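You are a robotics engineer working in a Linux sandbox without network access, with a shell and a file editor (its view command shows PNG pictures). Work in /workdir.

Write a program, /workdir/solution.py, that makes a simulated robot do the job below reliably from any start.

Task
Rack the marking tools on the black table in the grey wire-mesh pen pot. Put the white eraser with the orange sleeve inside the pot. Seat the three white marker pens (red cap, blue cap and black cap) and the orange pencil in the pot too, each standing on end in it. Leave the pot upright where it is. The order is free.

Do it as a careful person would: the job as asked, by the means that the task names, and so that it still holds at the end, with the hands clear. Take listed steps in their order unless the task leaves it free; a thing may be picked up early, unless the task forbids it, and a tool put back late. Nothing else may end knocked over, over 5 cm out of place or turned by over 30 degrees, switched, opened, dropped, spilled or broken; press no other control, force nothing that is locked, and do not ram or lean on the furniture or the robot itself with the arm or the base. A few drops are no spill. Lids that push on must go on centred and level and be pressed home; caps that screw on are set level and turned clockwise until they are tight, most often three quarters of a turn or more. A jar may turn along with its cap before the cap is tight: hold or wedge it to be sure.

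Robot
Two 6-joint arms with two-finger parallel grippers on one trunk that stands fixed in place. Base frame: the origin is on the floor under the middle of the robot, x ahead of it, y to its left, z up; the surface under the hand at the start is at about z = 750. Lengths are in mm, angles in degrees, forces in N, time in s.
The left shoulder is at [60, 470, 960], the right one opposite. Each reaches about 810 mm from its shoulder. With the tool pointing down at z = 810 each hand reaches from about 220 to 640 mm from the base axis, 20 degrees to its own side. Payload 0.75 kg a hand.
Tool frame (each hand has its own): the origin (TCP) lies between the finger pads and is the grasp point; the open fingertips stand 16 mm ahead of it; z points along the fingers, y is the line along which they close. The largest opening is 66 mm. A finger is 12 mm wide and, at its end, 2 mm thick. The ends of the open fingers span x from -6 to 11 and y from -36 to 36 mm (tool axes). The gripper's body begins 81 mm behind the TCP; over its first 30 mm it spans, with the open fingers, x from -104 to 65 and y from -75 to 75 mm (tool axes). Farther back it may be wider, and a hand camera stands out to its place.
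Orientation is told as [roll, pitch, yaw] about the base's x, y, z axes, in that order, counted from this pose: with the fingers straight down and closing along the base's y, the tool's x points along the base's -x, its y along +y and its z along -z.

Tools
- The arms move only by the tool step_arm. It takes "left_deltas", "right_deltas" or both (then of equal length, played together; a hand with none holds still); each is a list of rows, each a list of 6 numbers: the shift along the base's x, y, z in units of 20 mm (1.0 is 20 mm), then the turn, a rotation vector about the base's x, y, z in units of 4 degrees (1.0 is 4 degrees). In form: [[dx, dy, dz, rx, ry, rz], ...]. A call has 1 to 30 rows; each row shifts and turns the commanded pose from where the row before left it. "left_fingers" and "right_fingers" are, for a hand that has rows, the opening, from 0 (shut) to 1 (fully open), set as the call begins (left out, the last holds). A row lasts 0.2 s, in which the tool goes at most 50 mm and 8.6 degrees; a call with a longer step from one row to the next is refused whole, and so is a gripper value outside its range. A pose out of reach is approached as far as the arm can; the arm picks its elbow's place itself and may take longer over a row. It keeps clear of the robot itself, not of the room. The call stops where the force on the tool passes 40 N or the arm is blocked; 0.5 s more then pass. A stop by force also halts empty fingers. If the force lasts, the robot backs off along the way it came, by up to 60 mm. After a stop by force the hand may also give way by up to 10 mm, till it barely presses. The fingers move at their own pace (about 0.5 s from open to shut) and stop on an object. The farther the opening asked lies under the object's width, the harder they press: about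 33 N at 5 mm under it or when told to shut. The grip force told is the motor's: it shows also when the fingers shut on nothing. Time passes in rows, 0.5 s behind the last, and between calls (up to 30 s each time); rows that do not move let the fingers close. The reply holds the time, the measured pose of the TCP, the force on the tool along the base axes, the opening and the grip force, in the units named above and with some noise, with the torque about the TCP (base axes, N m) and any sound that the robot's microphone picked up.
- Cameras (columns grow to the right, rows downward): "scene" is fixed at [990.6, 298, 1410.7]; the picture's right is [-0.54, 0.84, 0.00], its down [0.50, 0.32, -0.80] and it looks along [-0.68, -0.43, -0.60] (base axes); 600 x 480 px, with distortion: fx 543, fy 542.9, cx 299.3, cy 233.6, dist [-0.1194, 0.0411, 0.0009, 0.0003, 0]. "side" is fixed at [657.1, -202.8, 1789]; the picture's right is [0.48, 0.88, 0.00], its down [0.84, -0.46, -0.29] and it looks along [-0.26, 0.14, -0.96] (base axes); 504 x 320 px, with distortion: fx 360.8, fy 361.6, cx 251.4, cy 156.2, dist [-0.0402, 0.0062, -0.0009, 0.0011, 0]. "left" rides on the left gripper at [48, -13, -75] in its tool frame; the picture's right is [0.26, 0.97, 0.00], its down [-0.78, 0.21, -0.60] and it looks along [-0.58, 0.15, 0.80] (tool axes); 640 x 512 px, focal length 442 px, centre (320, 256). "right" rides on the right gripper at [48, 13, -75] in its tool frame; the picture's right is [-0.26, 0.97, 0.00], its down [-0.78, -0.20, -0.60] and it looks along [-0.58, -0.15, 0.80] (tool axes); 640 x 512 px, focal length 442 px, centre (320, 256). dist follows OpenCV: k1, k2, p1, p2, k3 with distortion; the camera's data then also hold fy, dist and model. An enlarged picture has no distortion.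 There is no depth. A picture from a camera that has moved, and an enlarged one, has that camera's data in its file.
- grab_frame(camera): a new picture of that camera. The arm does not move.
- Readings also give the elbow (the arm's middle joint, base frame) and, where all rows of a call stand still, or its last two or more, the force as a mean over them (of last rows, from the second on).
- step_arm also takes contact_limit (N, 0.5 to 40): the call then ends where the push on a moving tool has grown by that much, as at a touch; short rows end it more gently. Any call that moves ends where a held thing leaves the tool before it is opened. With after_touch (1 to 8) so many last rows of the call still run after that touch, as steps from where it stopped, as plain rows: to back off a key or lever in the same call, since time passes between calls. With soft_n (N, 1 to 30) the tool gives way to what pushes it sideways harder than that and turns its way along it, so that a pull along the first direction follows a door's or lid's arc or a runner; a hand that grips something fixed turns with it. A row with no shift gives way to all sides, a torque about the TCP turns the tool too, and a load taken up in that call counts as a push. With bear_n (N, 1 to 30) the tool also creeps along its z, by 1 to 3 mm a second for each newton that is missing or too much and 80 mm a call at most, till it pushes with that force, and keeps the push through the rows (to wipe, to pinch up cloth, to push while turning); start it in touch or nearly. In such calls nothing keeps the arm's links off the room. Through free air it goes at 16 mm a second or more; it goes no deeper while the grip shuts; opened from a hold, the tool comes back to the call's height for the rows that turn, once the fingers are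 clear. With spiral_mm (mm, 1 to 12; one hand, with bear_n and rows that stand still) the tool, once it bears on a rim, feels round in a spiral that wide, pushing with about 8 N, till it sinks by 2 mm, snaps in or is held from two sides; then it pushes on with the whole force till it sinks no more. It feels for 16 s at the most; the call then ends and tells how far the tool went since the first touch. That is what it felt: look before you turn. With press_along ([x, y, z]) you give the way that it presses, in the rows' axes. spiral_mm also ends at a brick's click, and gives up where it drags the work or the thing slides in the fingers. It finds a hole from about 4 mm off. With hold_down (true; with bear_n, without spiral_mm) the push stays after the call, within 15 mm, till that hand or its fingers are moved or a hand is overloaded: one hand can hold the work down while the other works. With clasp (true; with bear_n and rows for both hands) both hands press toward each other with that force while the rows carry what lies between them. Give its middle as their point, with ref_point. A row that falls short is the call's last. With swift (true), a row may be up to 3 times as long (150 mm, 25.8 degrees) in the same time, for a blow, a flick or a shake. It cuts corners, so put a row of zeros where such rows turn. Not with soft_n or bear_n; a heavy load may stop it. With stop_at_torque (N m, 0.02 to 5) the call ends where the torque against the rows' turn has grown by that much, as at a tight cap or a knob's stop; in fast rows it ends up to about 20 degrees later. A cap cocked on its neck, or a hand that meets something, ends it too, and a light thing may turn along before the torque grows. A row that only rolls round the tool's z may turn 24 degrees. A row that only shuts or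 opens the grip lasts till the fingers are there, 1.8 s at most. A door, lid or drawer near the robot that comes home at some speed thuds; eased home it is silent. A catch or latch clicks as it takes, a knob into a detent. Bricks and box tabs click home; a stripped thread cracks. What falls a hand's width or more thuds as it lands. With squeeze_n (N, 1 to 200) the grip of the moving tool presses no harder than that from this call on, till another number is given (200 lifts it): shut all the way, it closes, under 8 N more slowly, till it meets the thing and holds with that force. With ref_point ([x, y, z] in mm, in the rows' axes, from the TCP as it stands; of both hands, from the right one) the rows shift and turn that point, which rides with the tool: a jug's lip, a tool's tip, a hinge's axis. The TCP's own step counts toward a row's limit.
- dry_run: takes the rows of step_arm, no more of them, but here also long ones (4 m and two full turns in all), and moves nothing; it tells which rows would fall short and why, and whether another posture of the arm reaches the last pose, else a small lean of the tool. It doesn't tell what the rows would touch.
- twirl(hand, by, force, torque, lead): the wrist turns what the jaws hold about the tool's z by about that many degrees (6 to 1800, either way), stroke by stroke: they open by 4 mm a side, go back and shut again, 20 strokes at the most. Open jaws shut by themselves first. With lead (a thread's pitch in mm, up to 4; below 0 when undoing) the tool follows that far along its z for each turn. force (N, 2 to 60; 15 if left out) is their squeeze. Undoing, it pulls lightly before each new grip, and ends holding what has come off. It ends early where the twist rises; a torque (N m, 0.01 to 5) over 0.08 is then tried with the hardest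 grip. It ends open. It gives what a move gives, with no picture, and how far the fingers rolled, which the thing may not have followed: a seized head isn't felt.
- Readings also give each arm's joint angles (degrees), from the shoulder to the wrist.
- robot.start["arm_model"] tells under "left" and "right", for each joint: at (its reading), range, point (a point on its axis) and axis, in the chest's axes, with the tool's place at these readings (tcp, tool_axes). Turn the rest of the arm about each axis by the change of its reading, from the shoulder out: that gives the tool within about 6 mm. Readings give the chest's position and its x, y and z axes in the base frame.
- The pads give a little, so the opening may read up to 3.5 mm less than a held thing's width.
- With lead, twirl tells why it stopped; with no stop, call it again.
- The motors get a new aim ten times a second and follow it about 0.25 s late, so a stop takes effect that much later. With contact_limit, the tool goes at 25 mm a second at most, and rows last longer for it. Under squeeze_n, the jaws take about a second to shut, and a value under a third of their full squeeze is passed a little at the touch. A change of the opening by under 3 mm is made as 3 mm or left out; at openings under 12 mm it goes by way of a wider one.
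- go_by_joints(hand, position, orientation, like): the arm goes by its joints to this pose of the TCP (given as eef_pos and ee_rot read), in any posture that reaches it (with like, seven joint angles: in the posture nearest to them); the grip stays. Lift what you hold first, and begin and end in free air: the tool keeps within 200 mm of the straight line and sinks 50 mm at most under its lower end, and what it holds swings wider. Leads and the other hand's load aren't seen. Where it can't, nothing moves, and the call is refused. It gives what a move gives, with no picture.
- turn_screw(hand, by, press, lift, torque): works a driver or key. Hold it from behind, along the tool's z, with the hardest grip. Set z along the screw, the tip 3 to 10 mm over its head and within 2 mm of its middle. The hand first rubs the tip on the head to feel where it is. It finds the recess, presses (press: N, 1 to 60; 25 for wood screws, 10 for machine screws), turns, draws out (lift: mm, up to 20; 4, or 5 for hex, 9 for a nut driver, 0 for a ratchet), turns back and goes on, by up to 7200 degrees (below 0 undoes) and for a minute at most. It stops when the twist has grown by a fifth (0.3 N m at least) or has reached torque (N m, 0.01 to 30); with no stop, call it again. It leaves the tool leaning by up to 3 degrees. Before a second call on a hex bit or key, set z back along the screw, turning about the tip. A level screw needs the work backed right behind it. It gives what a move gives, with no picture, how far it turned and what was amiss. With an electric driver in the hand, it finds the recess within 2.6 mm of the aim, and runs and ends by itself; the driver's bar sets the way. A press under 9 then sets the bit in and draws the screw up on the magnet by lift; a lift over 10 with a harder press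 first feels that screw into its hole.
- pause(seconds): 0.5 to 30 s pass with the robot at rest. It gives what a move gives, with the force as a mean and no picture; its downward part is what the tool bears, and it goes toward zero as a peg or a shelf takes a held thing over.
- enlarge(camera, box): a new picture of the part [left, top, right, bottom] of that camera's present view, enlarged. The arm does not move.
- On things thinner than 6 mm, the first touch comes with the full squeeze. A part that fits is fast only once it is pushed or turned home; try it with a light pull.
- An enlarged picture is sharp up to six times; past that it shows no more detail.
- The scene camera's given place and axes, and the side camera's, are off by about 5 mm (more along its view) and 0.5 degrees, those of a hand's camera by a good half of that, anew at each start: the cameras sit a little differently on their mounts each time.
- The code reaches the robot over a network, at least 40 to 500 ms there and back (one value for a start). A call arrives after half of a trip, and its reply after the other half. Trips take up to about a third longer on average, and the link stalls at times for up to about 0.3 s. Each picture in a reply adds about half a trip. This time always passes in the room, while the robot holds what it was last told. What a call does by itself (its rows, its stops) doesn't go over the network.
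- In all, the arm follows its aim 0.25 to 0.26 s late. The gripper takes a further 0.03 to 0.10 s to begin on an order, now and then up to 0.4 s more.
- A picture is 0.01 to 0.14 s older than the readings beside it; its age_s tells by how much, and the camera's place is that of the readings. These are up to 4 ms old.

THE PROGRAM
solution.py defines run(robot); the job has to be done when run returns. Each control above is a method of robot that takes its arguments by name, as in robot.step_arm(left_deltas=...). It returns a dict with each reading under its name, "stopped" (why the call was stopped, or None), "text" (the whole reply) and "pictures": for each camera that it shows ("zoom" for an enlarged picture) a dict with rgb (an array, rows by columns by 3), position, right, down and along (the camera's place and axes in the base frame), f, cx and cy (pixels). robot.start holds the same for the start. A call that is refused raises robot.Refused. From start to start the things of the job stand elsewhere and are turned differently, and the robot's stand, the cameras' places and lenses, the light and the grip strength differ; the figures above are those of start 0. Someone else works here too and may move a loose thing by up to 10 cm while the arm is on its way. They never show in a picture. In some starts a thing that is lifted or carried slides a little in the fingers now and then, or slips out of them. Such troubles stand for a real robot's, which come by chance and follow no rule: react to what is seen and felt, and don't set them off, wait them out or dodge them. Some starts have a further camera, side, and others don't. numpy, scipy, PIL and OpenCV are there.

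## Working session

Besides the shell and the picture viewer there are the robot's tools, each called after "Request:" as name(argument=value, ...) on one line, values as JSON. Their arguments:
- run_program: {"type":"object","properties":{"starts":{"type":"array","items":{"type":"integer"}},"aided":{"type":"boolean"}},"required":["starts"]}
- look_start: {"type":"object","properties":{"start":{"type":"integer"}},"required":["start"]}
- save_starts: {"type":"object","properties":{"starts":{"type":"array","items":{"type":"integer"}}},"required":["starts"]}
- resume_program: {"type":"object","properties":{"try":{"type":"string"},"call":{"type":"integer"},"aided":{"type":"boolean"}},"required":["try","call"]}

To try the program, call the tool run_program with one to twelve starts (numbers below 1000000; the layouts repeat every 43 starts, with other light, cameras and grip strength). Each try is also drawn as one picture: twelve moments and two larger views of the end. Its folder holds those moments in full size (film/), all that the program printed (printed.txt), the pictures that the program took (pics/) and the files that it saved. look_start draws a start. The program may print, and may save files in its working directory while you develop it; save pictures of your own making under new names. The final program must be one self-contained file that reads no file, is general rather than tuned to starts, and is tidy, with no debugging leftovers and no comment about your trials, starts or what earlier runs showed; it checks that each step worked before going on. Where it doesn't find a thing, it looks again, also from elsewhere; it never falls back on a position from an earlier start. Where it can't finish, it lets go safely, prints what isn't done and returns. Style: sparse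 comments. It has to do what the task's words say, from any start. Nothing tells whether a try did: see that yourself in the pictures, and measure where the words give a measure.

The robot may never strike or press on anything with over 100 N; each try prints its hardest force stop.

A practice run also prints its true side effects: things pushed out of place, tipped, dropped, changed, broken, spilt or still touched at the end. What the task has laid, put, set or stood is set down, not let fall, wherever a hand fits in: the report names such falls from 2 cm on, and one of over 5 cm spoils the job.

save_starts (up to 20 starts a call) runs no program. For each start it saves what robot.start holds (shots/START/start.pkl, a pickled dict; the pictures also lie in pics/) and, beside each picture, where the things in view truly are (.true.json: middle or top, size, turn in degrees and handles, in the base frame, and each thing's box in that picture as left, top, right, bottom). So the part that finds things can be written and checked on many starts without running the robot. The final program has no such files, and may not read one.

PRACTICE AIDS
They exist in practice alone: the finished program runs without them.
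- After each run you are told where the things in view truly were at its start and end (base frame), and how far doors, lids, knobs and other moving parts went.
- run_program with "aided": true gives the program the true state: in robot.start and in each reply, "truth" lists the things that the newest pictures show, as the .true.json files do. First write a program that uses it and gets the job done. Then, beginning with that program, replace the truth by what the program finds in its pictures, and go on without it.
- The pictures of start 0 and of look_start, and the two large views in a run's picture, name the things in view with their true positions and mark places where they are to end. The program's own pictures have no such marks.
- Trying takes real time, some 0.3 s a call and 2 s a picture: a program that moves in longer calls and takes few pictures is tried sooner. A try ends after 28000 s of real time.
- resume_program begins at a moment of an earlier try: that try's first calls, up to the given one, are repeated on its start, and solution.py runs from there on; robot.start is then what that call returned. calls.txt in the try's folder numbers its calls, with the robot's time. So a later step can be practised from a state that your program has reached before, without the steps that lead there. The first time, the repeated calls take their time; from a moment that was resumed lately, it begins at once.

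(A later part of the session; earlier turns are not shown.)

```bash
cd /workdir/dev && wc -l [a-k]_*.py && cat g_arm.py
```

```text
   101 a_geom.py
    86 b_view.py
   264 c_model.py
   261 d_search.py
    75 e_kin.py
   135 f_belief.py
   142 g_arm.py
   358 h_eyes.py
   394 i_plan.py
   414 j_job.py
  2230 total


# ---------------------------------------------------------------- moving

SAG = np.radians([0, 1.05, 0.38, 0.43, 0.13, 0])
PLAY, PLAY_UNDER_LOAD = np.radians([0.14, 0.36, 0.37, 0.14, 0.17, 0.15]), np.radians([0, 0.59, 0, 0, 0, 0])
FULL_OPENING = 66.0


class Setback(Exception):
    pass


def eased(count):
    t = np.arange(1, count + 1) / count
    return t * t * (3 - 2 * t)


def between(start, goal, lift, t):
    """A way between two postures, on which the shoulder rises by lift."""
    return start + t * t * (3 - 2 * t) * (goal - start) - vec(0, lift * math.sin(math.pi * t), 0, 0, 0, 0)


class Arms:
    """Drives the arms by their joints, allowing for their sag and for the friction that makes them lag."""

    def __init__(self, robot, belief):
        self.robot, self.belief = robot, belief
        self.read, self.opening, self.borne, self.adrift = {}, {}, {}, set(HANDS)
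        self.trim = {hand: np.zeros(6) for hand in HANDS}
        self.note(robot.start)
        self.command = {hand: chain(hand, q - SAG * loads(q))[2] for hand, q in belief.q.items()}
        for hand in HANDS:
            belief.mount[hand] = self.read[hand].inv() @ View(robot.start["pictures"][hand], hand).told

    def note(self, reply):
        for hand in HANDS:
            R = Rotation.from_euler("xyz", reply[hand + "_ee_rot"], degrees=True).as_matrix() @ DOWN
            self.read[hand], self.opening[hand] = Pose(reply[hand + "_eef_pos"], R), reply[hand + "_gripper_width"]
            self.borne[hand] = reply[hand + "_ft_force"][2]
            self.belief.arm_at(hand, self.read[hand])

    def jump(self, hand, q):
        """A free move by the robot's own planner, after which the commanded pose is known exactly."""
        tool, side = chain(hand, q)[2], -SIDE[hand]
        like = np.degrees([side * q[0], q[1], 0, q[2], side * q[3], q[4], side * q[5]])
        angles = Rotation.from_matrix(tool.R @ DOWN).as_euler("xyz", degrees=True)
        reply = self.robot.go_by_joints(hand=hand, position=tool.p.tolist(), orientation=angles.tolist(),
                                        like=like.tolist())
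        self.note(reply)
        self.command[hand] = self.read[hand] if reply["stopped"] else tool
        if not reply["stopped"]:
            self.adrift.discard(hand)

    def send(self, hand, tools, opening=None):
        """Plays commanded poses; returns why the arm stopped, if it did."""
        rows, last = [], self.command[hand]
        for tool in tools:
            d = tool.minus(last)
            parts = int(max(norm(d[:3]) / 48, norm(d[3:]) / rad(8.4))) + 1
            rows += [(np.r_[d[:3] / 20, np.degrees(d[3:]) / 4] / parts).tolist()] * parts
            last = tool
        fingers = {} if opening is None else {hand + "_fingers": min(opening / FULL_OPENING, 1.0)}
        for first in range(0, len(rows), 30):
            reply = self.robot.step_arm(**{hand + "_deltas": rows[first:first + 30]}, **fingers)
            self.note(reply)
            if reply["stopped"]:
                self.command[hand] = self.read[hand]
                self.adrift.add(hand)
                return reply["stopped"]
        self.command[hand] = last
        return None

    def follow(self, hand, path, opening=None):
        """Takes the joints along these readings, and trims later commands by how far they fall short."""
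        q, aim, trim = self.belief.q[hand], solve(hand, self.command[hand]), self.trim[hand]
        lead = np.zeros(6) if aim is None else aim - q + SAG * loads(q) - trim
        tools = []
        for goal in path:
            play = PLAY + PLAY_UNDER_LOAD * np.abs(loads(goal))
            lead, q = np.clip(np.clip(lead, -play, play) + 15 * (goal - q), -play, play), goal
            tools.append(chain(hand, q - SAG * loads(q) + trim + lead)[2])
        stopped = self.send(hand, tools, opening)
        if not stopped:
            short = np.clip(q - self.belief.q[hand], -rad(0.8), rad(0.8))
            self.trim[hand] = np.clip(trim + 0.25 * short, -rad(1.5), rad(1.5))
        return stopped

    def swing(self, hand, goal, lift, slowness=1.0, opening=None):
        """Moves through the joints' own space; returns why it stopped, if it did."""
        q = self.belief.q[hand]
        tools = [chain(hand, between(q, goal, lift, t))[2] for t in np.linspace(0, 1, 9)]
        steps = np.array([b.minus(a) for a, b in zip(tools, tools[1:])])
        size = np.maximum(norm(steps[:, :3], axis=1) / 26, norm(steps[:, 3:], axis=1) / rad(5.5)).sum()
        return self.follow(hand, [between(q, goal, lift, t) for t in eased(int(slowness * size) + 3)], opening)

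    def line(self, hand, goal, pace=12.0):
        """Moves the tool straight to a true pose; returns why it stopped, if it did."""
        start = self.belief.tool(hand)
        d = goal.minus(start)
        count = int(max(norm(d[:3]), 150 * norm(d[3:])) / pace) + 2
        path = [self.belief.joints(hand, start.toward(goal, t)) for t in eased(count)]
        if any(q is None for q in path):
            raise Setback(f"the {hand} arm can't go straight there")
        return self.follow(hand, path)

    def go(self, hand, goal, within=4.0, points=((0, 0, 10),), pace=12.0):
        """Moves straight and corrects until these points of the tool frame are near their goals; returns the miss."""
        miss = math.inf
        for attempt in range(5):
            stopped = self.line(hand, goal, pace / (1 + attempt))
            if stopped and "force" not in stopped:
                raise Setback(f"the {hand} arm stopped: {stopped}")
            off = self.belief.tool(hand)(points) - goal(points)
            before, miss = miss, norm(off * (1, 1, 0.6), axis=1).max()
            high = off[:, 2].min()
            held_up = high > 4 and self.borne[hand] > 15 or high > 7 and attempt > 1 and miss > 0.7 * before
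            if miss < within or held_up and not stopped:
                break
        return miss

    def touch_down(self, hand, goal):
        """Sinks the last millimetres in small steps, until the table bears the fingers, and then eases off."""
        self.line(hand, goal.moved(3.5 * UP), 3)
        touch = max(10, self.borne[hand] + 3.5)
        for height in (1.5, -0.5, -2.5, -4.5):
            before = self.command[hand]
            if self.belief.tool(hand).p[2] < goal.p[2] - 2 or self.line(hand, goal.moved(height * UP), 3):
                break
            if self.borne[hand] > touch:
                self.send(hand, [before])
                break

    def rest(self, hand):
        self.send(hand, [self.command[hand]] * 4)

    def grip(self, hand, opening):
        """A stop by force halts the fingers too, so the order is then given again."""
        for _ in range(3):
            if not self.send(hand, [self.command[hand]] * 4, opening):
                break
        return self.opening[hand]
```

```bash
cd /workdir/dev && cat j_job.py
```

```text
# ---------------------------------------------------------------- the job

ORDER = ["eraser", "red marker", "blue marker", "black marker", "pencil"]
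ATTEMPTS = 14
FALLBACKS = {"pot": ("pot", "stand", "lay"), "stand": ("stand", "lay"), "lay": ("lay", "stand")}


def nearer_hand(point):
    return min(HANDS, key=lambda hand: norm(SHOULDER[hand] - point))


class Job:
    def __init__(self, robot):
        self.robot, self.belief = robot, Belief()
        self.arms = Arms(robot, self.belief)
        self.eyes = Eyes(robot, self.belief, self.arms)
        self.racked, self.unconfirmed, self.last_held = self.eyes.racked, set(), {}
        self.parked = {hand: self.eyes.parking(hand) for hand in HANDS}
        self.calibrated, self.waiting, self.exit, self.goal = set(), set(), {}, {}
        self.failed, self.bumps = ({name: [] for name in TOOLS} for _ in range(2))
        self.relays, self.attempts, self.put_off = (dict.fromkeys(TOOLS, 0) for _ in range(3))

    def held(self, hand):
        return next((name for name, holder in self.belief.holder.items() if holder == hand), None)

    def slipped(self, hand, name):
        return self.arms.opening[hand] < 0.45 * grip_width(name, self.belief.own_pose(name))

    def planner(self, name):
        return Planner(self.eyes, name, self.bumps[name])

    def travel(self, hand, goal, opening=None):
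        if goal is None:
            raise Setback(f"the {hand} arm can't get there")
        arms, name = self.arms, self.held(hand)
        carried = placed(SHAPES[name].balls, self.belief.own_pose(name)) if name else None
        for slowness in (1, 1.5, 2.5, 4):
            lift = route(self.belief, hand, goal, Room(self.belief, [name]), carried)
            stopped = arms.swing(hand, goal, lift, slowness, opening)
            if not stopped or "force" not in stopped:
                break
        if stopped:
            raise Setback(f"the {hand} arm stopped: {stopped}")
        if hand in arms.adrift:
            self.attempt(arms.jump, hand, solve(hand, arms.command[hand]))

    def park(self, *hands):
        for hand in hands:
            if np.abs(self.belief.q[hand] - self.parked[hand]).max() > rad(6):
                self.travel(hand, self.parked[hand])

    def look_at(self, hand, target, azimuth, tilt, distance, **wishes):
        q = viewpoint(self.belief, hand, target, azimuth, rad(tilt), distance, **wishes)
        self.travel(hand, q, FULL_OPENING)

    def use(self, hand):
        """Clears the other arm away; the first time, looks from several sides to learn how this one truly stands."""
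        belief = self.belief
        self.park(*(other for other in HANDS if other != hand))
        if hand in self.calibrated or "pot" not in belief.base:
            return
        handy = SHOULDER[hand] + vec(330, -200 * SIDE[hand], 0)
        places = [belief.pose(name).p for name in belief.base if name not in self.racked]
        target = np.mean(sorted(places, key=lambda place: norm(place - handy))[:2] + [belief.pose("pot").p], 0)
        outward = heading(target - SHOULDER[hand])
        for turn, tilt, distance, rolled in ((0, 10, 380, False), (60, 20, 300, False), (-60, 20, 300, False),
                                             (-50, 40, 330, True), (50, 40, 330, True)):
            q = viewpoint(belief, hand, target, outward + rad(turn), rad(tilt), distance, rolled)
            if q is not None:
                self.travel(hand, q, FULL_OPENING)
                self.eyes.observe(self.eyes.view(hand))
        self.calibrated.add(hand)

    def missing(self):
        return [name for name in SHAPES if name not in self.belief.base]

    def survey(self):
        self.park(*HANDS)
        views = [self.eyes.view(camera) for camera in self.eyes.fixed]
        for view in views if self.belief.base else ():
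            self.eyes.observe(view)
        self.eyes.discover(views, self.missing())
        self.eyes.map_table(views[0])
        return views

    def sweep(self, name):
        """Searches the table closer up: with the fixed cameras, then with those of the empty hands."""
        belief, eyes = self.belief, self.eyes
        spots = [vec(x, y, TABLE) for y in (0, 230, -230, 440, -440) for x in (330, 520, 700)]
        for camera in sorted(eyes.fixed, reverse=True):
            for spot in spots:
                view = name not in belief.base and eyes.view(camera, spot, 190)
                if view:
                    eyes.discover([view], self.missing(), spot, 130, 2)
        for spot in sorted(spots, key=lambda spot: spot[1] < 0):
            hand = "left" if spot[1] >= 0 else "right"
            if name not in belief.base and not self.held(hand):
                self.use(hand)
                self.look_at(hand, spot, heading(spot - SHOULDER[hand]), 10, 380)
                eyes.discover([eyes.view(hand)], self.missing(), spot, 220, 4)

    def find(self, name):
        """Looks for a thing on the table and, if it left the fingers near the pot, in there or upright beside it."""
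        belief = self.belief
        self.survey()
        last = self.last_held.get(name)
        if name not in belief.base and last and norm((last.p - belief.pose("pot").p)[:2]) < 200:
            hand = nearer_hand(belief.pose("pot").p)
            self.use(hand)
            self.rack(hand, name, last)
            if name not in belief.base and name != "eraser":
                spot = vec(*ends(name, last)[0][:2], TABLE + 60)
                self.look_at(hand, spot, heading(spot - SHOULDER[hand]), 25, 320)
                self.eyes.discover_upright(self.eyes.views(hand, spot, 160), name, spot)
        if name not in belief.base:
            self.sweep(name)
        if name not in belief.base and last and inside(name, last, belief.pose("pot").p, 6):
            belief.put(name, last, LOOSE)
            self.racked.append(name)
            self.unconfirmed.add(name)
        if name not in belief.base:
            self.eyes.ruled_out[name].clear()
            self.waiting.add(name)
            for other in TOOLS if name == "pot" else [name]:
                self.attempts[other] += ATTEMPTS // 4
            raise Setback(f"the {name} can't be found")

    def look_over(self, hand, name, azimuth):
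        """Makes sure from above where a thing lies."""
        belief, eyes = self.belief, self.eyes
        self.use(hand)
        for turn, distance in ((0, 240), (60, 320)):
            pose = belief.pose(name)
            self.look_at(hand, pose.p, azimuth + rad(turn), 10, distance, watched=pose(SHAPES[name].balls[::2, :3]))
            if name in eyes.observe(eyes.view(hand), hunt=name):
                eyes.sightings[name].append(belief.pose(name).p)
                return
        eyes.lose(name)
        raise Setback(f"the {name} isn't where it was")

    def approach(self, name):
        """Chooses a hand and a grasp that still fit after a near look."""
        for _ in range(4):
            planned = self.belief.pose(name)
            hand, grasp = self.planner(name).grasp(self.failed[name], self.relays[name])
            hand = hand or nearer_hand(planned.p)
            self.look_over(hand, name, heading(-grasp.tool(planned).R[:, 0] if grasp else planned.p - SHOULDER[hand]))
            if not differs(self.belief.pose(name), planned, 7, 6):
                if grasp:
                    return hand, grasp
                self.waiting.add(name)
                self.put_off[name] += 1
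                if self.put_off[name] % 3 == 0:
                    self.eyes.lose(name, for_good=True)
                raise Setback(f"there is no way to take the {name} now")
        raise Setback(f"the {name} keeps moving")

    def pick(self, hand, grasp):
        belief, arms, name = self.belief, self.arms, grasp.name
        planned = belief.pose(name)

        def tool(height):
            return grasp.tool(belief.pose(name)).moved(height * UP)

        self.travel(hand, belief.joints(hand, tool(60)), grasp.opening)
        self.exit[hand] = tool(60)
        self.failed[name].append(tool(0))
        for height, within in ((60, 6), (18, 2.5)):
            arms.go(hand, tool(height), within)
            seen = self.eyes.confirm(hand, name)
            if not seen or differs(belief.pose(name), planned, 10, 10):
                if not seen:
                    self.eyes.lose(name)
                raise Setback(f"the {name} isn't where it was")
        arms.go(hand, tool(10), 2.0, pace=5)
        if on_end(planned):
            arms.go(hand, tool(0), 2.5, pace=3)
        else:
            arms.touch_down(hand, tool(0))
        if belief.tool(hand).p[2] > tool(5).p[2]:
            raise Setback(f"the fingers don't get down beside the {name}")
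        if not -5 < arms.grip(hand, 0) - grasp.width < 5:
            arms.grip(hand, max(grasp.opening, arms.opening[hand] + 8))
            if sum(norm(other.p - planned.p) < 90 for other in self.failed[name]) >= 3:
                self.failed[name].clear()
                self.eyes.lose(name, for_good=True)
            raise Setback(f"the fingers missed the {name}")
        belief.put(name, squared(grasp.grip), HELD, hand)
        self.goal[name] = grasp.goal
        self.failed[name].pop()
        arms.go(hand, belief.tool(hand).moved(20 * UP), 20, pace=5)
        self.leave(hand)

    def leave(self, hand):
        """Goes back up the way the hand came down."""
        if hand in self.exit:
            self.arms.go(hand, self.exit[hand], 15, pace=8)
            del self.exit[hand]

    def inspect(self, hand, name):
        """Looks at the held thing and its surroundings from all cameras; returns what they confirm."""
        belief = self.belief
        if self.slipped(hand, name):
            raise Setback(f"the {name} has slipped out")
        about, pot = belief.pose(name).p, belief.pose("pot").p
        over_pot = norm((about - pot)[:2]) < 100
        if over_pot:
            belief.loosen("pot", on_table("pot", 0.7, 0))
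        views = self.eyes.views(hand, (about + pot + 50 * UP) / 2 if over_pot else about, 140)
        seen = self.eyes.check_grip(views, name)
        for other in self.racked if over_pot else ():
            self.eyes.check_racked(views, other, enough=0.42)
        return seen

    def choose_placing(self, hand, name):
        planner, options = self.planner(name), []
        for goal in FALLBACKS[self.goal[name]]:
            if goal != "stand" or name == "eraser":
                options.append(planner.placing(hand, self.belief.own_pose(name), goal))
                if options[-1].cost < 9 + self.attempts[name]:
                    break
        best = min(options, key=lambda placing: placing.cost)
        if best.pose is None:
            raise Setback(f"there is no place for the {name}")
        return best

    def deliver(self, hand, name):
        """Takes a held thing to the pot, or to a place on the table from which it is better taken."""
        belief = self.belief
        self.inspect(hand, name)
        vouched = False
        for _ in range(4):
            placing, grip, pot = self.choose_placing(hand, name), belief.own_pose(name), belief.pose("pot").p
            top = 60 if placing.goal != "pot" else 120 if name == "eraser" else 150
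            contents = {other: belief.pose(other) for other in self.racked}
            self.travel(hand, belief.joints(hand, placing.tool(grip, top)))
            if "pot" not in self.inspect(hand, name) and placing.goal == "pot" and not vouched:
                self.hunt_pot()
                vouched = True
                continue
            shift = (belief.pose("pot").p - pot) * (1, 1, 0)
            stirred = any(differs(belief.pose(other), pose.moved(shift), 5, 8) for other, pose in contents.items())
            if norm(shift) < 6 and not stirred and not differs(belief.own_pose(name), grip, 6, 7):
                placing.pose = placing.pose.moved(shift * (placing.goal == "pot"))
                return self.lower(hand, name, placing, top)
        raise Setback(f"the {name} or the pot doesn't keep still")

    def hunt_pot(self):
        """Looks for the pot with the arms out of the way."""
        self.park(*HANDS)
        views = [self.eyes.view(camera) for camera in self.eyes.fixed]
        if not self.eyes.see_pot(views):
            self.eyes.discover(views, ["pot"])
            raise Setback("the pot isn't where it was")

    def watch(self, hand, name, placing):
        """Checks on the way down that the thing and the pot have kept their places."""
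        belief = self.belief
        grip, pot = belief.own_pose(name), belief.pose("pot").p
        belief.loosen(name, HELD / 9)
        if name not in self.eyes.observe(self.eyes.view(hand)):
            self.inspect(hand, name)
        shift = (belief.pose("pot").p - pot) * (1, 1, 0)
        if norm(shift) > 6 or differs(belief.own_pose(name), grip, 8, 8):
            raise Setback(f"the {name} or the pot has shifted")
        placing.pose = placing.pose.moved(shift)

    def lower(self, hand, name, placing, top):
        belief, arms = self.belief, self.arms

        def tool(height):
            return placing.tool(belief.own_pose(name), height)

        self.exit[hand] = tool(top)
        for height in [h for h in (top - 8, 110, 82, 45, 12) if h < top - 5]:
            foot = foot_of(name, belief.own_pose(name))[0]
            if arms.go(hand, tool(height), 2.0, (foot, PINCH), 8) > 6:
                self.bumps[name].append((*(belief.tool(hand)(foot) - 5 * UP), 5))
                raise Setback(f"something is in the way of the {name}")
            if height in (110, 45) and placing.goal == "pot":
                self.watch(hand, name, placing)
        arms.go(hand, tool(-1.5), 20, pace=3)
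        pose = self.last_held[name] = belief.pose(name)
        arms.grip(hand, max(grip_width(name, belief.own_pose(name)) + (5 if name == "eraser" else 8), 15))
        if placing.goal == "pot":
            belief.put(name, pose, LOOSE)
            belief.loosen("pot", on_table("pot", 1.5, 0))
        else:
            self.eyes.lay(name, pose, 4)
            self.relays[name] += placing.goal == "lay"
        arms.go(hand, belief.tool(hand).moved(placing.way * 25), 20, pace=4)
        self.leave(hand)
        if placing.goal == "pot":
            self.rack(hand, name, pose)

    def rack(self, hand, name, pose):
        """Looks into the pot, notes how everything in it stands, and counts this thing as racked if it is there."""
        belief, eyes, seen = self.belief, self.eyes, set()
        belief.put(name, pose, LOOSE)
        self.racked.append(name)
        try:
            for turn in (0, 70, -70):
                middle = belief.pose("pot").p + 70 * UP
                self.look_at(hand, middle, heading(middle - SHOULDER[hand]) + rad(turn), 15, 260)
                views = eyes.views(hand, middle, 100)
                for other in self.racked if eyes.see_pot(views) else ():
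                    if other not in seen and eyes.check_racked(views, other, other == name):
                        seen.add(other)
                self.unconfirmed -= seen
                if name in seen:
                    break
        finally:
            if name not in seen:
                belief.drop(self.racked.pop())

    def recover(self):
        """Brings the hands back into free air and notes what has been lost."""
        self.belief.loosen("pot", on_table("pot", 2.5, 0))
        for hand in HANDS:
            self.arms.rest(hand)
            name = self.held(hand)
            if name and self.slipped(hand, name):
                self.last_held[name] = self.belief.pose(name)
                self.belief.drop(name)
            self.leave(hand)

    def start_afresh(self):
        """Forgets how the arms truly stand and where exactly the things lie."""
        belief = self.belief
        self.park(*HANDS)
        belief.forget_arms()
        self.calibrated.clear()
        for name in TOOLS:
            if name in belief.base and name not in self.racked:
                self.eyes.lay(name, belief.pose(name))
        self.eyes.see_pot(self.survey())

    def let_go(self, hand, name):
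        """Lays down a thing that can't be racked."""
        self.goal[name] = "lay"
        for _ in range(2):
            if self.held(hand) and not self.attempt(self.deliver, hand, name):
                self.attempt(self.recover)
        if self.held(hand):
            tool = self.exit[hand] = self.belief.tool(hand)
            balls = np.vstack([placed(finger_points(20), tool), *self.eyes.shapes([name])])
            self.attempt(self.arms.go, hand, tool.moved(UP * (TABLE - (balls[:, 2] - balls[:, 3]).min())), 20)
            self.arms.grip(hand, self.arms.opening[hand] + 10)
            self.belief.drop(name)
            self.leave(hand)

    def advance(self, name):
        """One pick and one placing that bring a thing nearer to the pot."""
        for needed in ("pot", name):
            if needed not in self.belief.base:
                self.find(needed)
        if name not in self.racked:
            if not self.belief.holder[name]:
                self.pick(*self.approach(name))
            self.deliver(self.belief.holder[name], name)
            self.waiting.clear()

    def begin(self):
        for hand in HANDS:
            self.attempt(self.arms.jump, hand, self.parked[hand])
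        for view in self.survey():
            self.eyes.observe(view, [name for name in TOOLS if name in self.belief.base])
            self.eyes.remember(view)

    def take_stock(self):
        """With the hands clear, makes sure that nothing counted as racked lies on the table."""
        self.park(*HANDS)
        for name in self.eyes.strays(self.eyes.view("scene")):
            self.racked.remove(name)
            self.belief.drop(name)

    def attempt(self, step, *arguments):
        try:
            step(*arguments)
        except (Setback, self.robot.Refused, ArithmeticError, ValueError, cv2.error) as trouble:
            print(trouble)
            return False
        return True

    def next_thing(self):
        left = [name for name in ORDER if name not in self.racked and self.attempts[name] < ATTEMPTS]
        return min(left, key=lambda name: (not self.belief.holder.get(name), name in self.waiting), default=None)

    def run(self):
        self.attempt(self.begin)
        setbacks = 0
        while self.next_thing():
            name = self.next_thing()
            self.attempts[name] += 1
            setbacks = 0 if self.attempt(self.advance, name) else setbacks + 1
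            if setbacks:
                self.attempt(self.recover)
            if setbacks and setbacks % 3 == 0 and "pot" in self.belief.base and not any(self.belief.holder.values()):
                self.attempt(self.start_afresh)
            if self.belief.holder.get(name) and self.attempts[name] >= ATTEMPTS:
                self.attempt(self.let_go, self.belief.holder[name], name)
            if not self.next_thing():
                self.attempt(self.take_stock)
        for name in ORDER:
            if name not in self.racked:
                print(f"Not done: the {name} isn't in the pot.")
            elif name in self.unconfirmed:
                print(f"The {name} was let go in the pot, but couldn't be seen there.")


def run(robot):
    Job(robot).run()
```

```bash
cd /workdir/dev && cat h_eyes.py
```

```text
# ---------------------------------------------------------------- looking

ENOUGH = {"pot": 0.2, "eraser": 0.5, "pencil": 0.42, "red marker": 0.42, "blue marker": 0.42, "black marker": 0.33}
FAVOUR = 0.12
LOOK_ALIKES = ("eraser", "black marker")
HELD = spread(3, 0.5, 3, 1, 4, 1)
LOOSE = spread(3, 3, 2, 4, 4, 4)
FLOOR = TABLE + POT.floor
PINCH = vec(2, 0, 10)


def tinted(view, pose):
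    """Whether there is colour on what looks like the black marker, or just past its butt."""
    for x in ((28, 60), (-50, -10), (-101, -69)):
        part = strip(view, pose, *x, vec(-3, 0, 3))
        if part is not None:
            r, g, b = part.mean((0, 1))
            if max(r - max(g, b), b - r) > 0.3 * (part.mean() + 25):
                return True
    return False


def runs_on_white(view, name, pose):
    """Whether the white of a marker's barrel goes on over its cap or past its butt."""
    surface = pose.moved(8 * unit(np.cross(pose.R[:, 0], np.cross(view.pose.p - pose.p, pose.R[:, 0]))))
    parts = [strip(view, surface, *x, vec(-4, 0, 4), name) for x in ((-50, 10), (30, 58), (-66.5, -62.5), (-90, -74))]
    barrel, cap, butt, beyond = (math.nan if part is None else np.median(part.min(2)) for part in parts)
    return cap > (0.75 if name == "black marker" else 0.87) * barrel or butt > 0.75 * barrel and beyond > 0.75 * barrel


def inside(name, pose, pot, margin=0.0):
    balls = placed(SHAPES[name].balls, pose)
    low = balls[balls[:, 2] < TABLE + POT.height]
    return len(low) > 0 and (norm(low[:, :2] - pot[:2], axis=1) + low[:, 3]).max() < POT.inner + margin


def pen_guesses(name, pose, pot):
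    """Ways in which a pen may have come to stand in the pot."""
    room, (foot, top) = POT.inner - SHAPES[name].radius, ends(name, pose)
    flips = (1,) if on_end(pose) and inside(name, pose, pot, 6) else (1, -1)
    fine, coarse = (spots[norm(spots, axis=1) < room + 1] for spots in (grid(35, 3.5), grid(32, 8)))
    rim = [room * bearing(a)[:2] for a in np.radians(np.arange(0, 360, 10))]
    lines = [(a, a) for a in fine] + [((foot - pot)[:2], b) for b in fine] + [(a, b) for a in coarse for b in rim]
    for a, b in lines:
        way = unit(vec(*(b - a), POT.height - POT.floor))
        middle = vec(*(pot[:2] + a), FLOOR + 1) + way * SHAPES[name].length / 2
        for flip in flips:
            yield Pose(middle, rot_of(turn_between(top - foot, way)) @ pose.R @ np.diag([flip, flip, 1]))


def upright_guesses(name, about, pot):
    """Ways in which a fallen pen may have come to stand on the table, by itself or against the pot."""
    shape = SHAPES[name]
    for foot in grid(92, 4) + about[:2]:
        gap = norm(pot[:2] - foot) - POT.radius - shape.radius
        leaning = vec(*(gap * unit(pot[:2] - foot)), POT.height)
        ways = [unit(way) for way in (UP, leaning) if gap > 0 and norm(way) < shape.length]
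        for way, flip in itertools.product(ways, (1, -1)):
            yield Pose(vec(*foot, TABLE) + way * shape.length / 2, rot_of(turn_between(vec(flip, 0, 0), way)))


def eraser_guesses(pot):
    """Ways in which the eraser may stand, lean or lie in the pot."""
    chance = np.random.default_rng(0)
    for _ in range(4500):
        pitch = chance.choice([0, math.pi / 2, -math.pi / 2, chance.uniform(-1.4, 1.4), chance.uniform(-1.4, 1.4)])
        R = rot_z(chance.uniform(0, 2 * math.pi)) @ rot_y(pitch) @ rot_of((chance.choice([0, 0, math.pi / 2]), 0, 0))
        spot = (POT.inner - 8 - 14 * math.cos(pitch)) * chance.uniform(-1, 1, 2)
        pose = Pose((*(pot[:2] + spot), FLOOR + np.abs(R[2]) @ Eraser.half), R)
        if inside("eraser", pose, pot, -1):
            yield pose


class Eyes:
    def __init__(self, robot, belief, arms):
        self.robot, self.belief, self.arms = robot, belief, arms
        pictures = robot.start["pictures"]
        self.fixed = {camera: View(pictures[camera], camera) for camera in ("scene", "side") if camera in pictures}
        self.racked, self.facing, self.backgrounds = [], {}, {}
        self.ruled_out, self.sightings = ({name: [] for name in SHAPES} for _ in range(2))
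        self.bare = self.clear = None

    def view(self, camera, about=None, reach=0):
        """A new picture, if asked enlarged about a point; None where that point is out of the picture."""
        if about is None:
            picture = self.robot.grab_frame(camera=camera)["pictures"][camera]
        else:
            wide = self.fixed[camera]
            wide.pose = self.belief.camera(wide)
            uv, half = wide.pixels(about), max(reach * wide.scale(about), 20)
            if np.any(uv < 0) or np.any(uv > wide.size):
                return None
            box = np.r_[np.maximum(uv - half, 0), np.minimum(uv + half, wide.size - 1)]
            picture = self.robot.enlarge(camera=camera, box=[int(v) for v in box])["pictures"]["zoom"]
        view = View(picture, camera)
        if camera in HANDS:
            self.belief.arm_at(camera, view.told @ self.belief.mount[camera].inv())
        self.furnish(view)
        if camera in HANDS:
            hide_fingers(view, self.belief.tool(camera), self.arms.opening[camera])
        return view

    def views(self, hand, about, reach):
        views = [self.view(hand)] + [self.view(camera, about, reach) for camera in self.fixed]
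        return [view for view in views if view]

    def furnish(self, *views):
        for view in views:
            view.pose, view.blockers = self.belief.camera(view), self.belief.balls()
            for hand in HANDS:
                if hand != view.camera:
                    gripper = np.vstack([finger_balls(self.arms.opening[hand]), body_balls(hand)])
                    view.blockers[hand] = np.vstack([placed(gripper, self.belief.tool(hand)),
                                                     link_balls(hand, self.belief.q[hand])])

    def parking(self, hand):
        """The resting posture in which an arm hides the least of the table from the fixed cameras."""
        spots = np.array([(x, y, TABLE) for x in range(240, 721, 30) for y in range(-440, 441, 40)])
        options = []
        for waist in np.radians([8, 35, 55]) * SIDE[hand]:
            tool = Pose(SHOULDER[hand] + 220 * bearing(waist) + 30 * UP, pointing(waist, 0))
            q = solve(hand, tool)
            balls = np.vstack([placed(body_balls(hand), tool), link_balls(hand, q)]) + (0, 0, 0, 20)
            hidden = sum(behind(view.told.p, spots, balls).mean() for view in self.fixed.values())
            options.append((hidden + abs(waist) / 50, q))
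        return min(options, key=lambda entry: entry[0])[1]

    def plausible(self, view, name, match, pose):
        if match < ENOUGH[name] or name == "black marker" and tinted(view, pose):
            return False
        if name in CAPS and runs_on_white(view, name, pose):
            return False
        if name == "pot":
            return True
        own = placed(SHAPES[name].balls, pose)
        if any(np.mean(depths(own, balls) > 5) > 0.5 for balls in self.belief.balls([name]).values()):
            return False
        return "pot" not in self.belief.base or norm((pose.p - self.belief.pose("pot").p)[:2]) > 40

    def locate(self, view, name, reach=0):
        """The pose in which the view shows a thing, or None; reach widens the search on the table."""
        expected, cov = self.belief.pose(name), self.belief.doubt(view, name)
        sigma = math.sqrt(np.linalg.eigvalsh(cov[:3, :3])[-1])
        sight = Trace(view, name, expected).in_sight()
        if sight < (0.3 if sigma < 8 else 0.15) and not reach:
            return None
        fixed_in_place, options = self.belief.holder[name] or name in self.racked, []
        leeway = 2 * cov + spread(1, 1, 0.5, 0.3, 0.3, 0.5)
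        if fixed_in_place or sigma < 8:
            pose = refine([view], name, expected, leeway, 2 * sigma + 2)
            options.append((Trace(view, name, pose).match(), pose))
        if fixed_in_place:
            return options[0][1] if options[0][0] > 0.33 else None
        if on_end(expected):
            if not options or options[0][0] < 0.35:
                guesses = [expected.moved((*shift, 0)) for shift in sorted(grid(min(3 * sigma + 6, 45), 3), key=norm)]
                options = [pursue([view], name, guesses, spread(3, 3, 2, 1, 1, 4))]
            if options[0][0] > (0.35 if sigma < 8 else 0.45):
                return options[0][1]
        if options and options[0][0] > ENOUGH[name] + 0.25:
            return options[0][1]
        doubt = min(math.sqrt(cov[2, 2]), 8)
        if options:
            options = [(match + FAVOUR, pose) for match, pose in options]
            match, pose = slide(view, name, expected, doubt)
            options.append((match + FAVOUR / 2, pose))
            if name == "eraser" and not on_end(expected):
                options.append(settle(view, name, twin(name, expected), doubt))
        if sight > 0.7 or sigma >= 8 or reach or name == "pot":
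            options += search(view, [name], expected.p, min(3 * sigma + 12, 90) + reach, doubt, 2)[name]

        def merit(option):
            shown = Trace(view, name, option[1]).in_sight()
            return option[0] + 0.3 * shown + 0.7 * min(shown, sight)

        options = [option for option in options if self.plausible(view, name, *option)]
        return max(options, key=merit)[1] if options else None

    def turn_about(self, view, name, pose):
        """Weighs up which way round the pencil or the black marker lies, and returns its pose in the view."""
        known = self.belief.pose(name)
        if pose.R[:, 0] @ known.R[:, 0] < 0:
            pose = twin(name, pose)
        evidence = right_way_round(view, name, pose) * min(view.scale(pose.p), 1.5)
        self.facing[name] = self.facing.get(name, 0) + float(np.clip(evidence, -3, 3))
        if self.facing[name] < 0:
            self.facing[name] *= -1
            self.belief.put(name, twin(name, known), on_table(name, 30, 15))
            pose = twin(name, pose)
        return settle(view, name, pose, 2)[1]

    def has_moved(self, view, name, pose):
        cov = self.belief.doubt(view, name)
        floor = 1.5 + 0.3 * math.sqrt(np.diag(cov)[:3].max())
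        k = [0, 1] if name == "pot" else [0, 1, 5]
        miss = pose.minus(self.belief.pose(name))
        strain = miss[k] @ np.linalg.solve((cov + spread(floor, floor, 0, 0, 0, 2))[np.ix_(k, k)], miss[k])
        return strain > 16 or name == "eraser" and norm(miss[3:5]) > 0.7

    def lay(self, name, pose, reach=40):
        if name == "pot" and name in self.belief.base:
            shift = (pose.p - self.belief.pose(name).p) * (1, 1, 0)
            for other in self.racked:
                self.belief.put(other, self.belief.pose(other).moved(shift), LOOSE)
        self.belief.put(name, resting(name, pose), on_table(name, reach, reach / 2))

    def observe(self, view, names=None, hunt=None):
        """Learns from a view and returns the things that it confirms; the small eraser is sought last."""
        belief, found = self.belief, {}
        names = names or [name for name in belief.base if name not in self.racked]
        if "eraser" in names and len(names) > 1 and not belief.holder["eraser"]:
            others = [name for name in names if name != "eraser"]
            return self.observe(view, others, hunt) | self.observe(view, ["eraser"], hunt)
        self.furnish(view)
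        for name in names:
            pose = self.locate(view, name, 120 if name == hunt else 0)
            if pose is None:
                continue
            if not belief.holder[name] and name not in self.racked:
                if name in ("pencil", "black marker") and not on_end(pose):
                    pose = self.turn_about(view, name, pose)
                if self.has_moved(view, name, pose):
                    self.lay(name, pose)
            found[name] = pose
        if not found or belief.learn(view, found):
            return set(found)
        for left_out in found if len(found) > 1 else ():
            rest = {name: pose for name, pose in found.items() if name != left_out}
            if belief.learn(view, rest, 25):
                return set(rest)
        return set()

    def shapes(self, names):
        return [placed(SHAPES[name].balls, self.belief.pose(name)) for name in names]

    def remember(self, view):
        self.backgrounds[view.camera] = view.without(self.shapes(self.belief.base))

    def mistaken(self, view, name, match, pose):
        """Whether a find has been ruled out, or was there already while the real thing lay elsewhere."""
        if any(norm(pose.p - place) < 25 for place in self.ruled_out[name]):
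            return True
        background = self.backgrounds.get(view.camera)
        if not background or not self.sightings[name]:
            return False
        background.pose = self.belief.camera(background)
        return Trace(background, name, pose).match() > 0.6 * match

    def candidates(self, view, names, *area):
        """For each name, the places where the view shows such a thing, apart from the things already known."""
        view = view.without(self.shapes(name for name in self.belief.base if name != "pot" or self.racked))
        return {name: [(match, pose) for match, pose in options
                       if self.plausible(view, name, match, pose) and not self.mistaken(view, name, match, pose)]
                for name, options in search(view, names, *area).items()}

    def discover(self, views, names, *area):
        """Searches views for things whose places aren't known; last for those that others are easily taken for."""
        found = {}
        for late in (None, *LOOK_ALIKES):
            group = [name for name in names if (name if name in LOOK_ALIKES else None) == late]
            finds = [(*options[0], view, name) for view in views
                     for name, options in self.candidates(view, group, *area).items() if options]
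            for _, pose, view, name in sorted(finds, key=lambda find: -find[0]):
                if name not in found:
                    found[name], self.facing[name] = (view, pose), 0.3
                    self.lay(name, pose)
        for view in views:
            own = {name: pose for name, (source, pose) in found.items() if source is view}
            if own:
                self.belief.learn(view, own)

    def discover_upright(self, views, name, about):
        self.furnish(*views)

        def allowed(option):
            return all(norm(option.p - place) > 25 for place in self.ruled_out[name])

        guesses = list(upright_guesses(name, about, self.belief.pose("pot").p))
        score, pose = pursue(views, name, guesses, spread(3, 3, 1, 3, 3, 0), allowed)
        if score > 0.45:
            self.belief.put(name, pose, spread(3, 3, 1, 2, 2, 0))

    def strays(self, view):
        """The things counted as racked that this view shows on the table."""
        return [name for name, options in self.candidates(view, self.racked).items()
                if options and options[0][0] > ENOUGH[name] + 0.1]

    def lose(self, name, for_good=False):
        """Forgets a thing's place, and shuns it if told to or if the thing was never seen there from near."""
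        place = self.belief.pose(name).p
        if for_good:
            self.sightings[name].clear()
        if all(norm(place - other) > 25 for other in self.sightings[name]):
            self.ruled_out[name].append(place)
        self.belief.drop(name)

    def map_table(self, view):
        bare, littered = clutter_of(view, self.shapes(self.belief.base))
        self.bare, self.clear = Margin(bare), Margin(~littered)

    def confirm(self, hand, name):
        """False if a camera has the thing's place in sight, yet none finds it there."""
        in_sight = False
        for camera in [hand, *self.fixed]:
            view = self.view(camera, None if camera == hand else self.belief.pose(name).p, 120)
            if view and name in self.observe(view):
                return True
            in_sight |= bool(view) and Trace(view, name, self.belief.pose(name)).in_sight() > 0.4
        return not in_sight

    def check_grip(self, views, name):
        """Finds how a held thing sits in the fingers, however it may have slid; returns all that the views confirm."""
        belief = self.belief
        hand = belief.holder[name]
        tool, grip = belief.tool(hand), belief.own_pose(name)
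        self.furnish(*views)

        def allowed(option):
            end_on = norm(option.inv()(views[0].pose.p)[1:]) < SHAPES[name].radius + 3 and name != "eraser"
            return not end_on and abs(option.inv()(tool(PINCH))[0]) < SHAPES[name].length / 2 + 4

        guesses = [tool @ Pose(PINCH, rot_y(a)) @ Pose(-PINCH) @ grip @ Pose((slide, 0, 0))
                   for a in np.radians(np.arange(-44, 45, 2)) for slide in range(-24, 25, 6)]
        axes = np.kron(np.eye(2), tool.R)
        cov = axes @ (HELD + spread(0, 1, 0, 0, 0, 0)) @ axes.T
        before = refine(views, name, tool @ grip, cov)
        score, pose = pursue(views, name, [tool @ grip, *filter(allowed, guesses)], cov, allowed)
        if any(Trace(view, name, before).match() > max(Trace(view, name, pose).match() + 0.15, 0.6) for view in views):
            pose = before
        if score > min(0.28 + max(agreement(views, name, before), 0), 0.4):
            belief.put(name, squared(tool.inv() @ pose), HELD, hand)
        return set().union(*(self.observe(view) for view in views))

    def see_pot(self, views):
        """Whether the views show the pot, where it was or else nearby."""
        in_place = [self.observe(view, ["pot"]) for view in views]
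        return any(in_place) or any(self.observe(view, ["pot"], "pot") for view in views)

    def check_racked(self, views, name, thorough=False, enough=0.25):
        """Finds how a thing stands in the pot; False if it isn't seen there."""
        belief = self.belief
        pose, pot = belief.pose(name), belief.pose("pot").p
        others = np.vstack([*self.shapes(other for other in self.racked if other != name), NO_BALL])

        def allowed(option):
            return inside(name, option, pot, 4) and depths(placed(SHAPES[name].balls, option), others).max() < 6

        self.furnish(*views)
        score, found = pursue(views, name, [pose], LOOSE, allowed)
        if thorough or score < 0.4:
            guesses = eraser_guesses(pot) if name == "eraser" else pen_guesses(name, pose, pot)
            score, found = pursue(views, name, [pose] + [guess for guess in guesses if allowed(guess)], LOOSE, allowed)
        if score < enough:
            return False
        belief.put(name, found, spread(1.5, 1.5, 1.5, 2, 2, 2))
        return True
```

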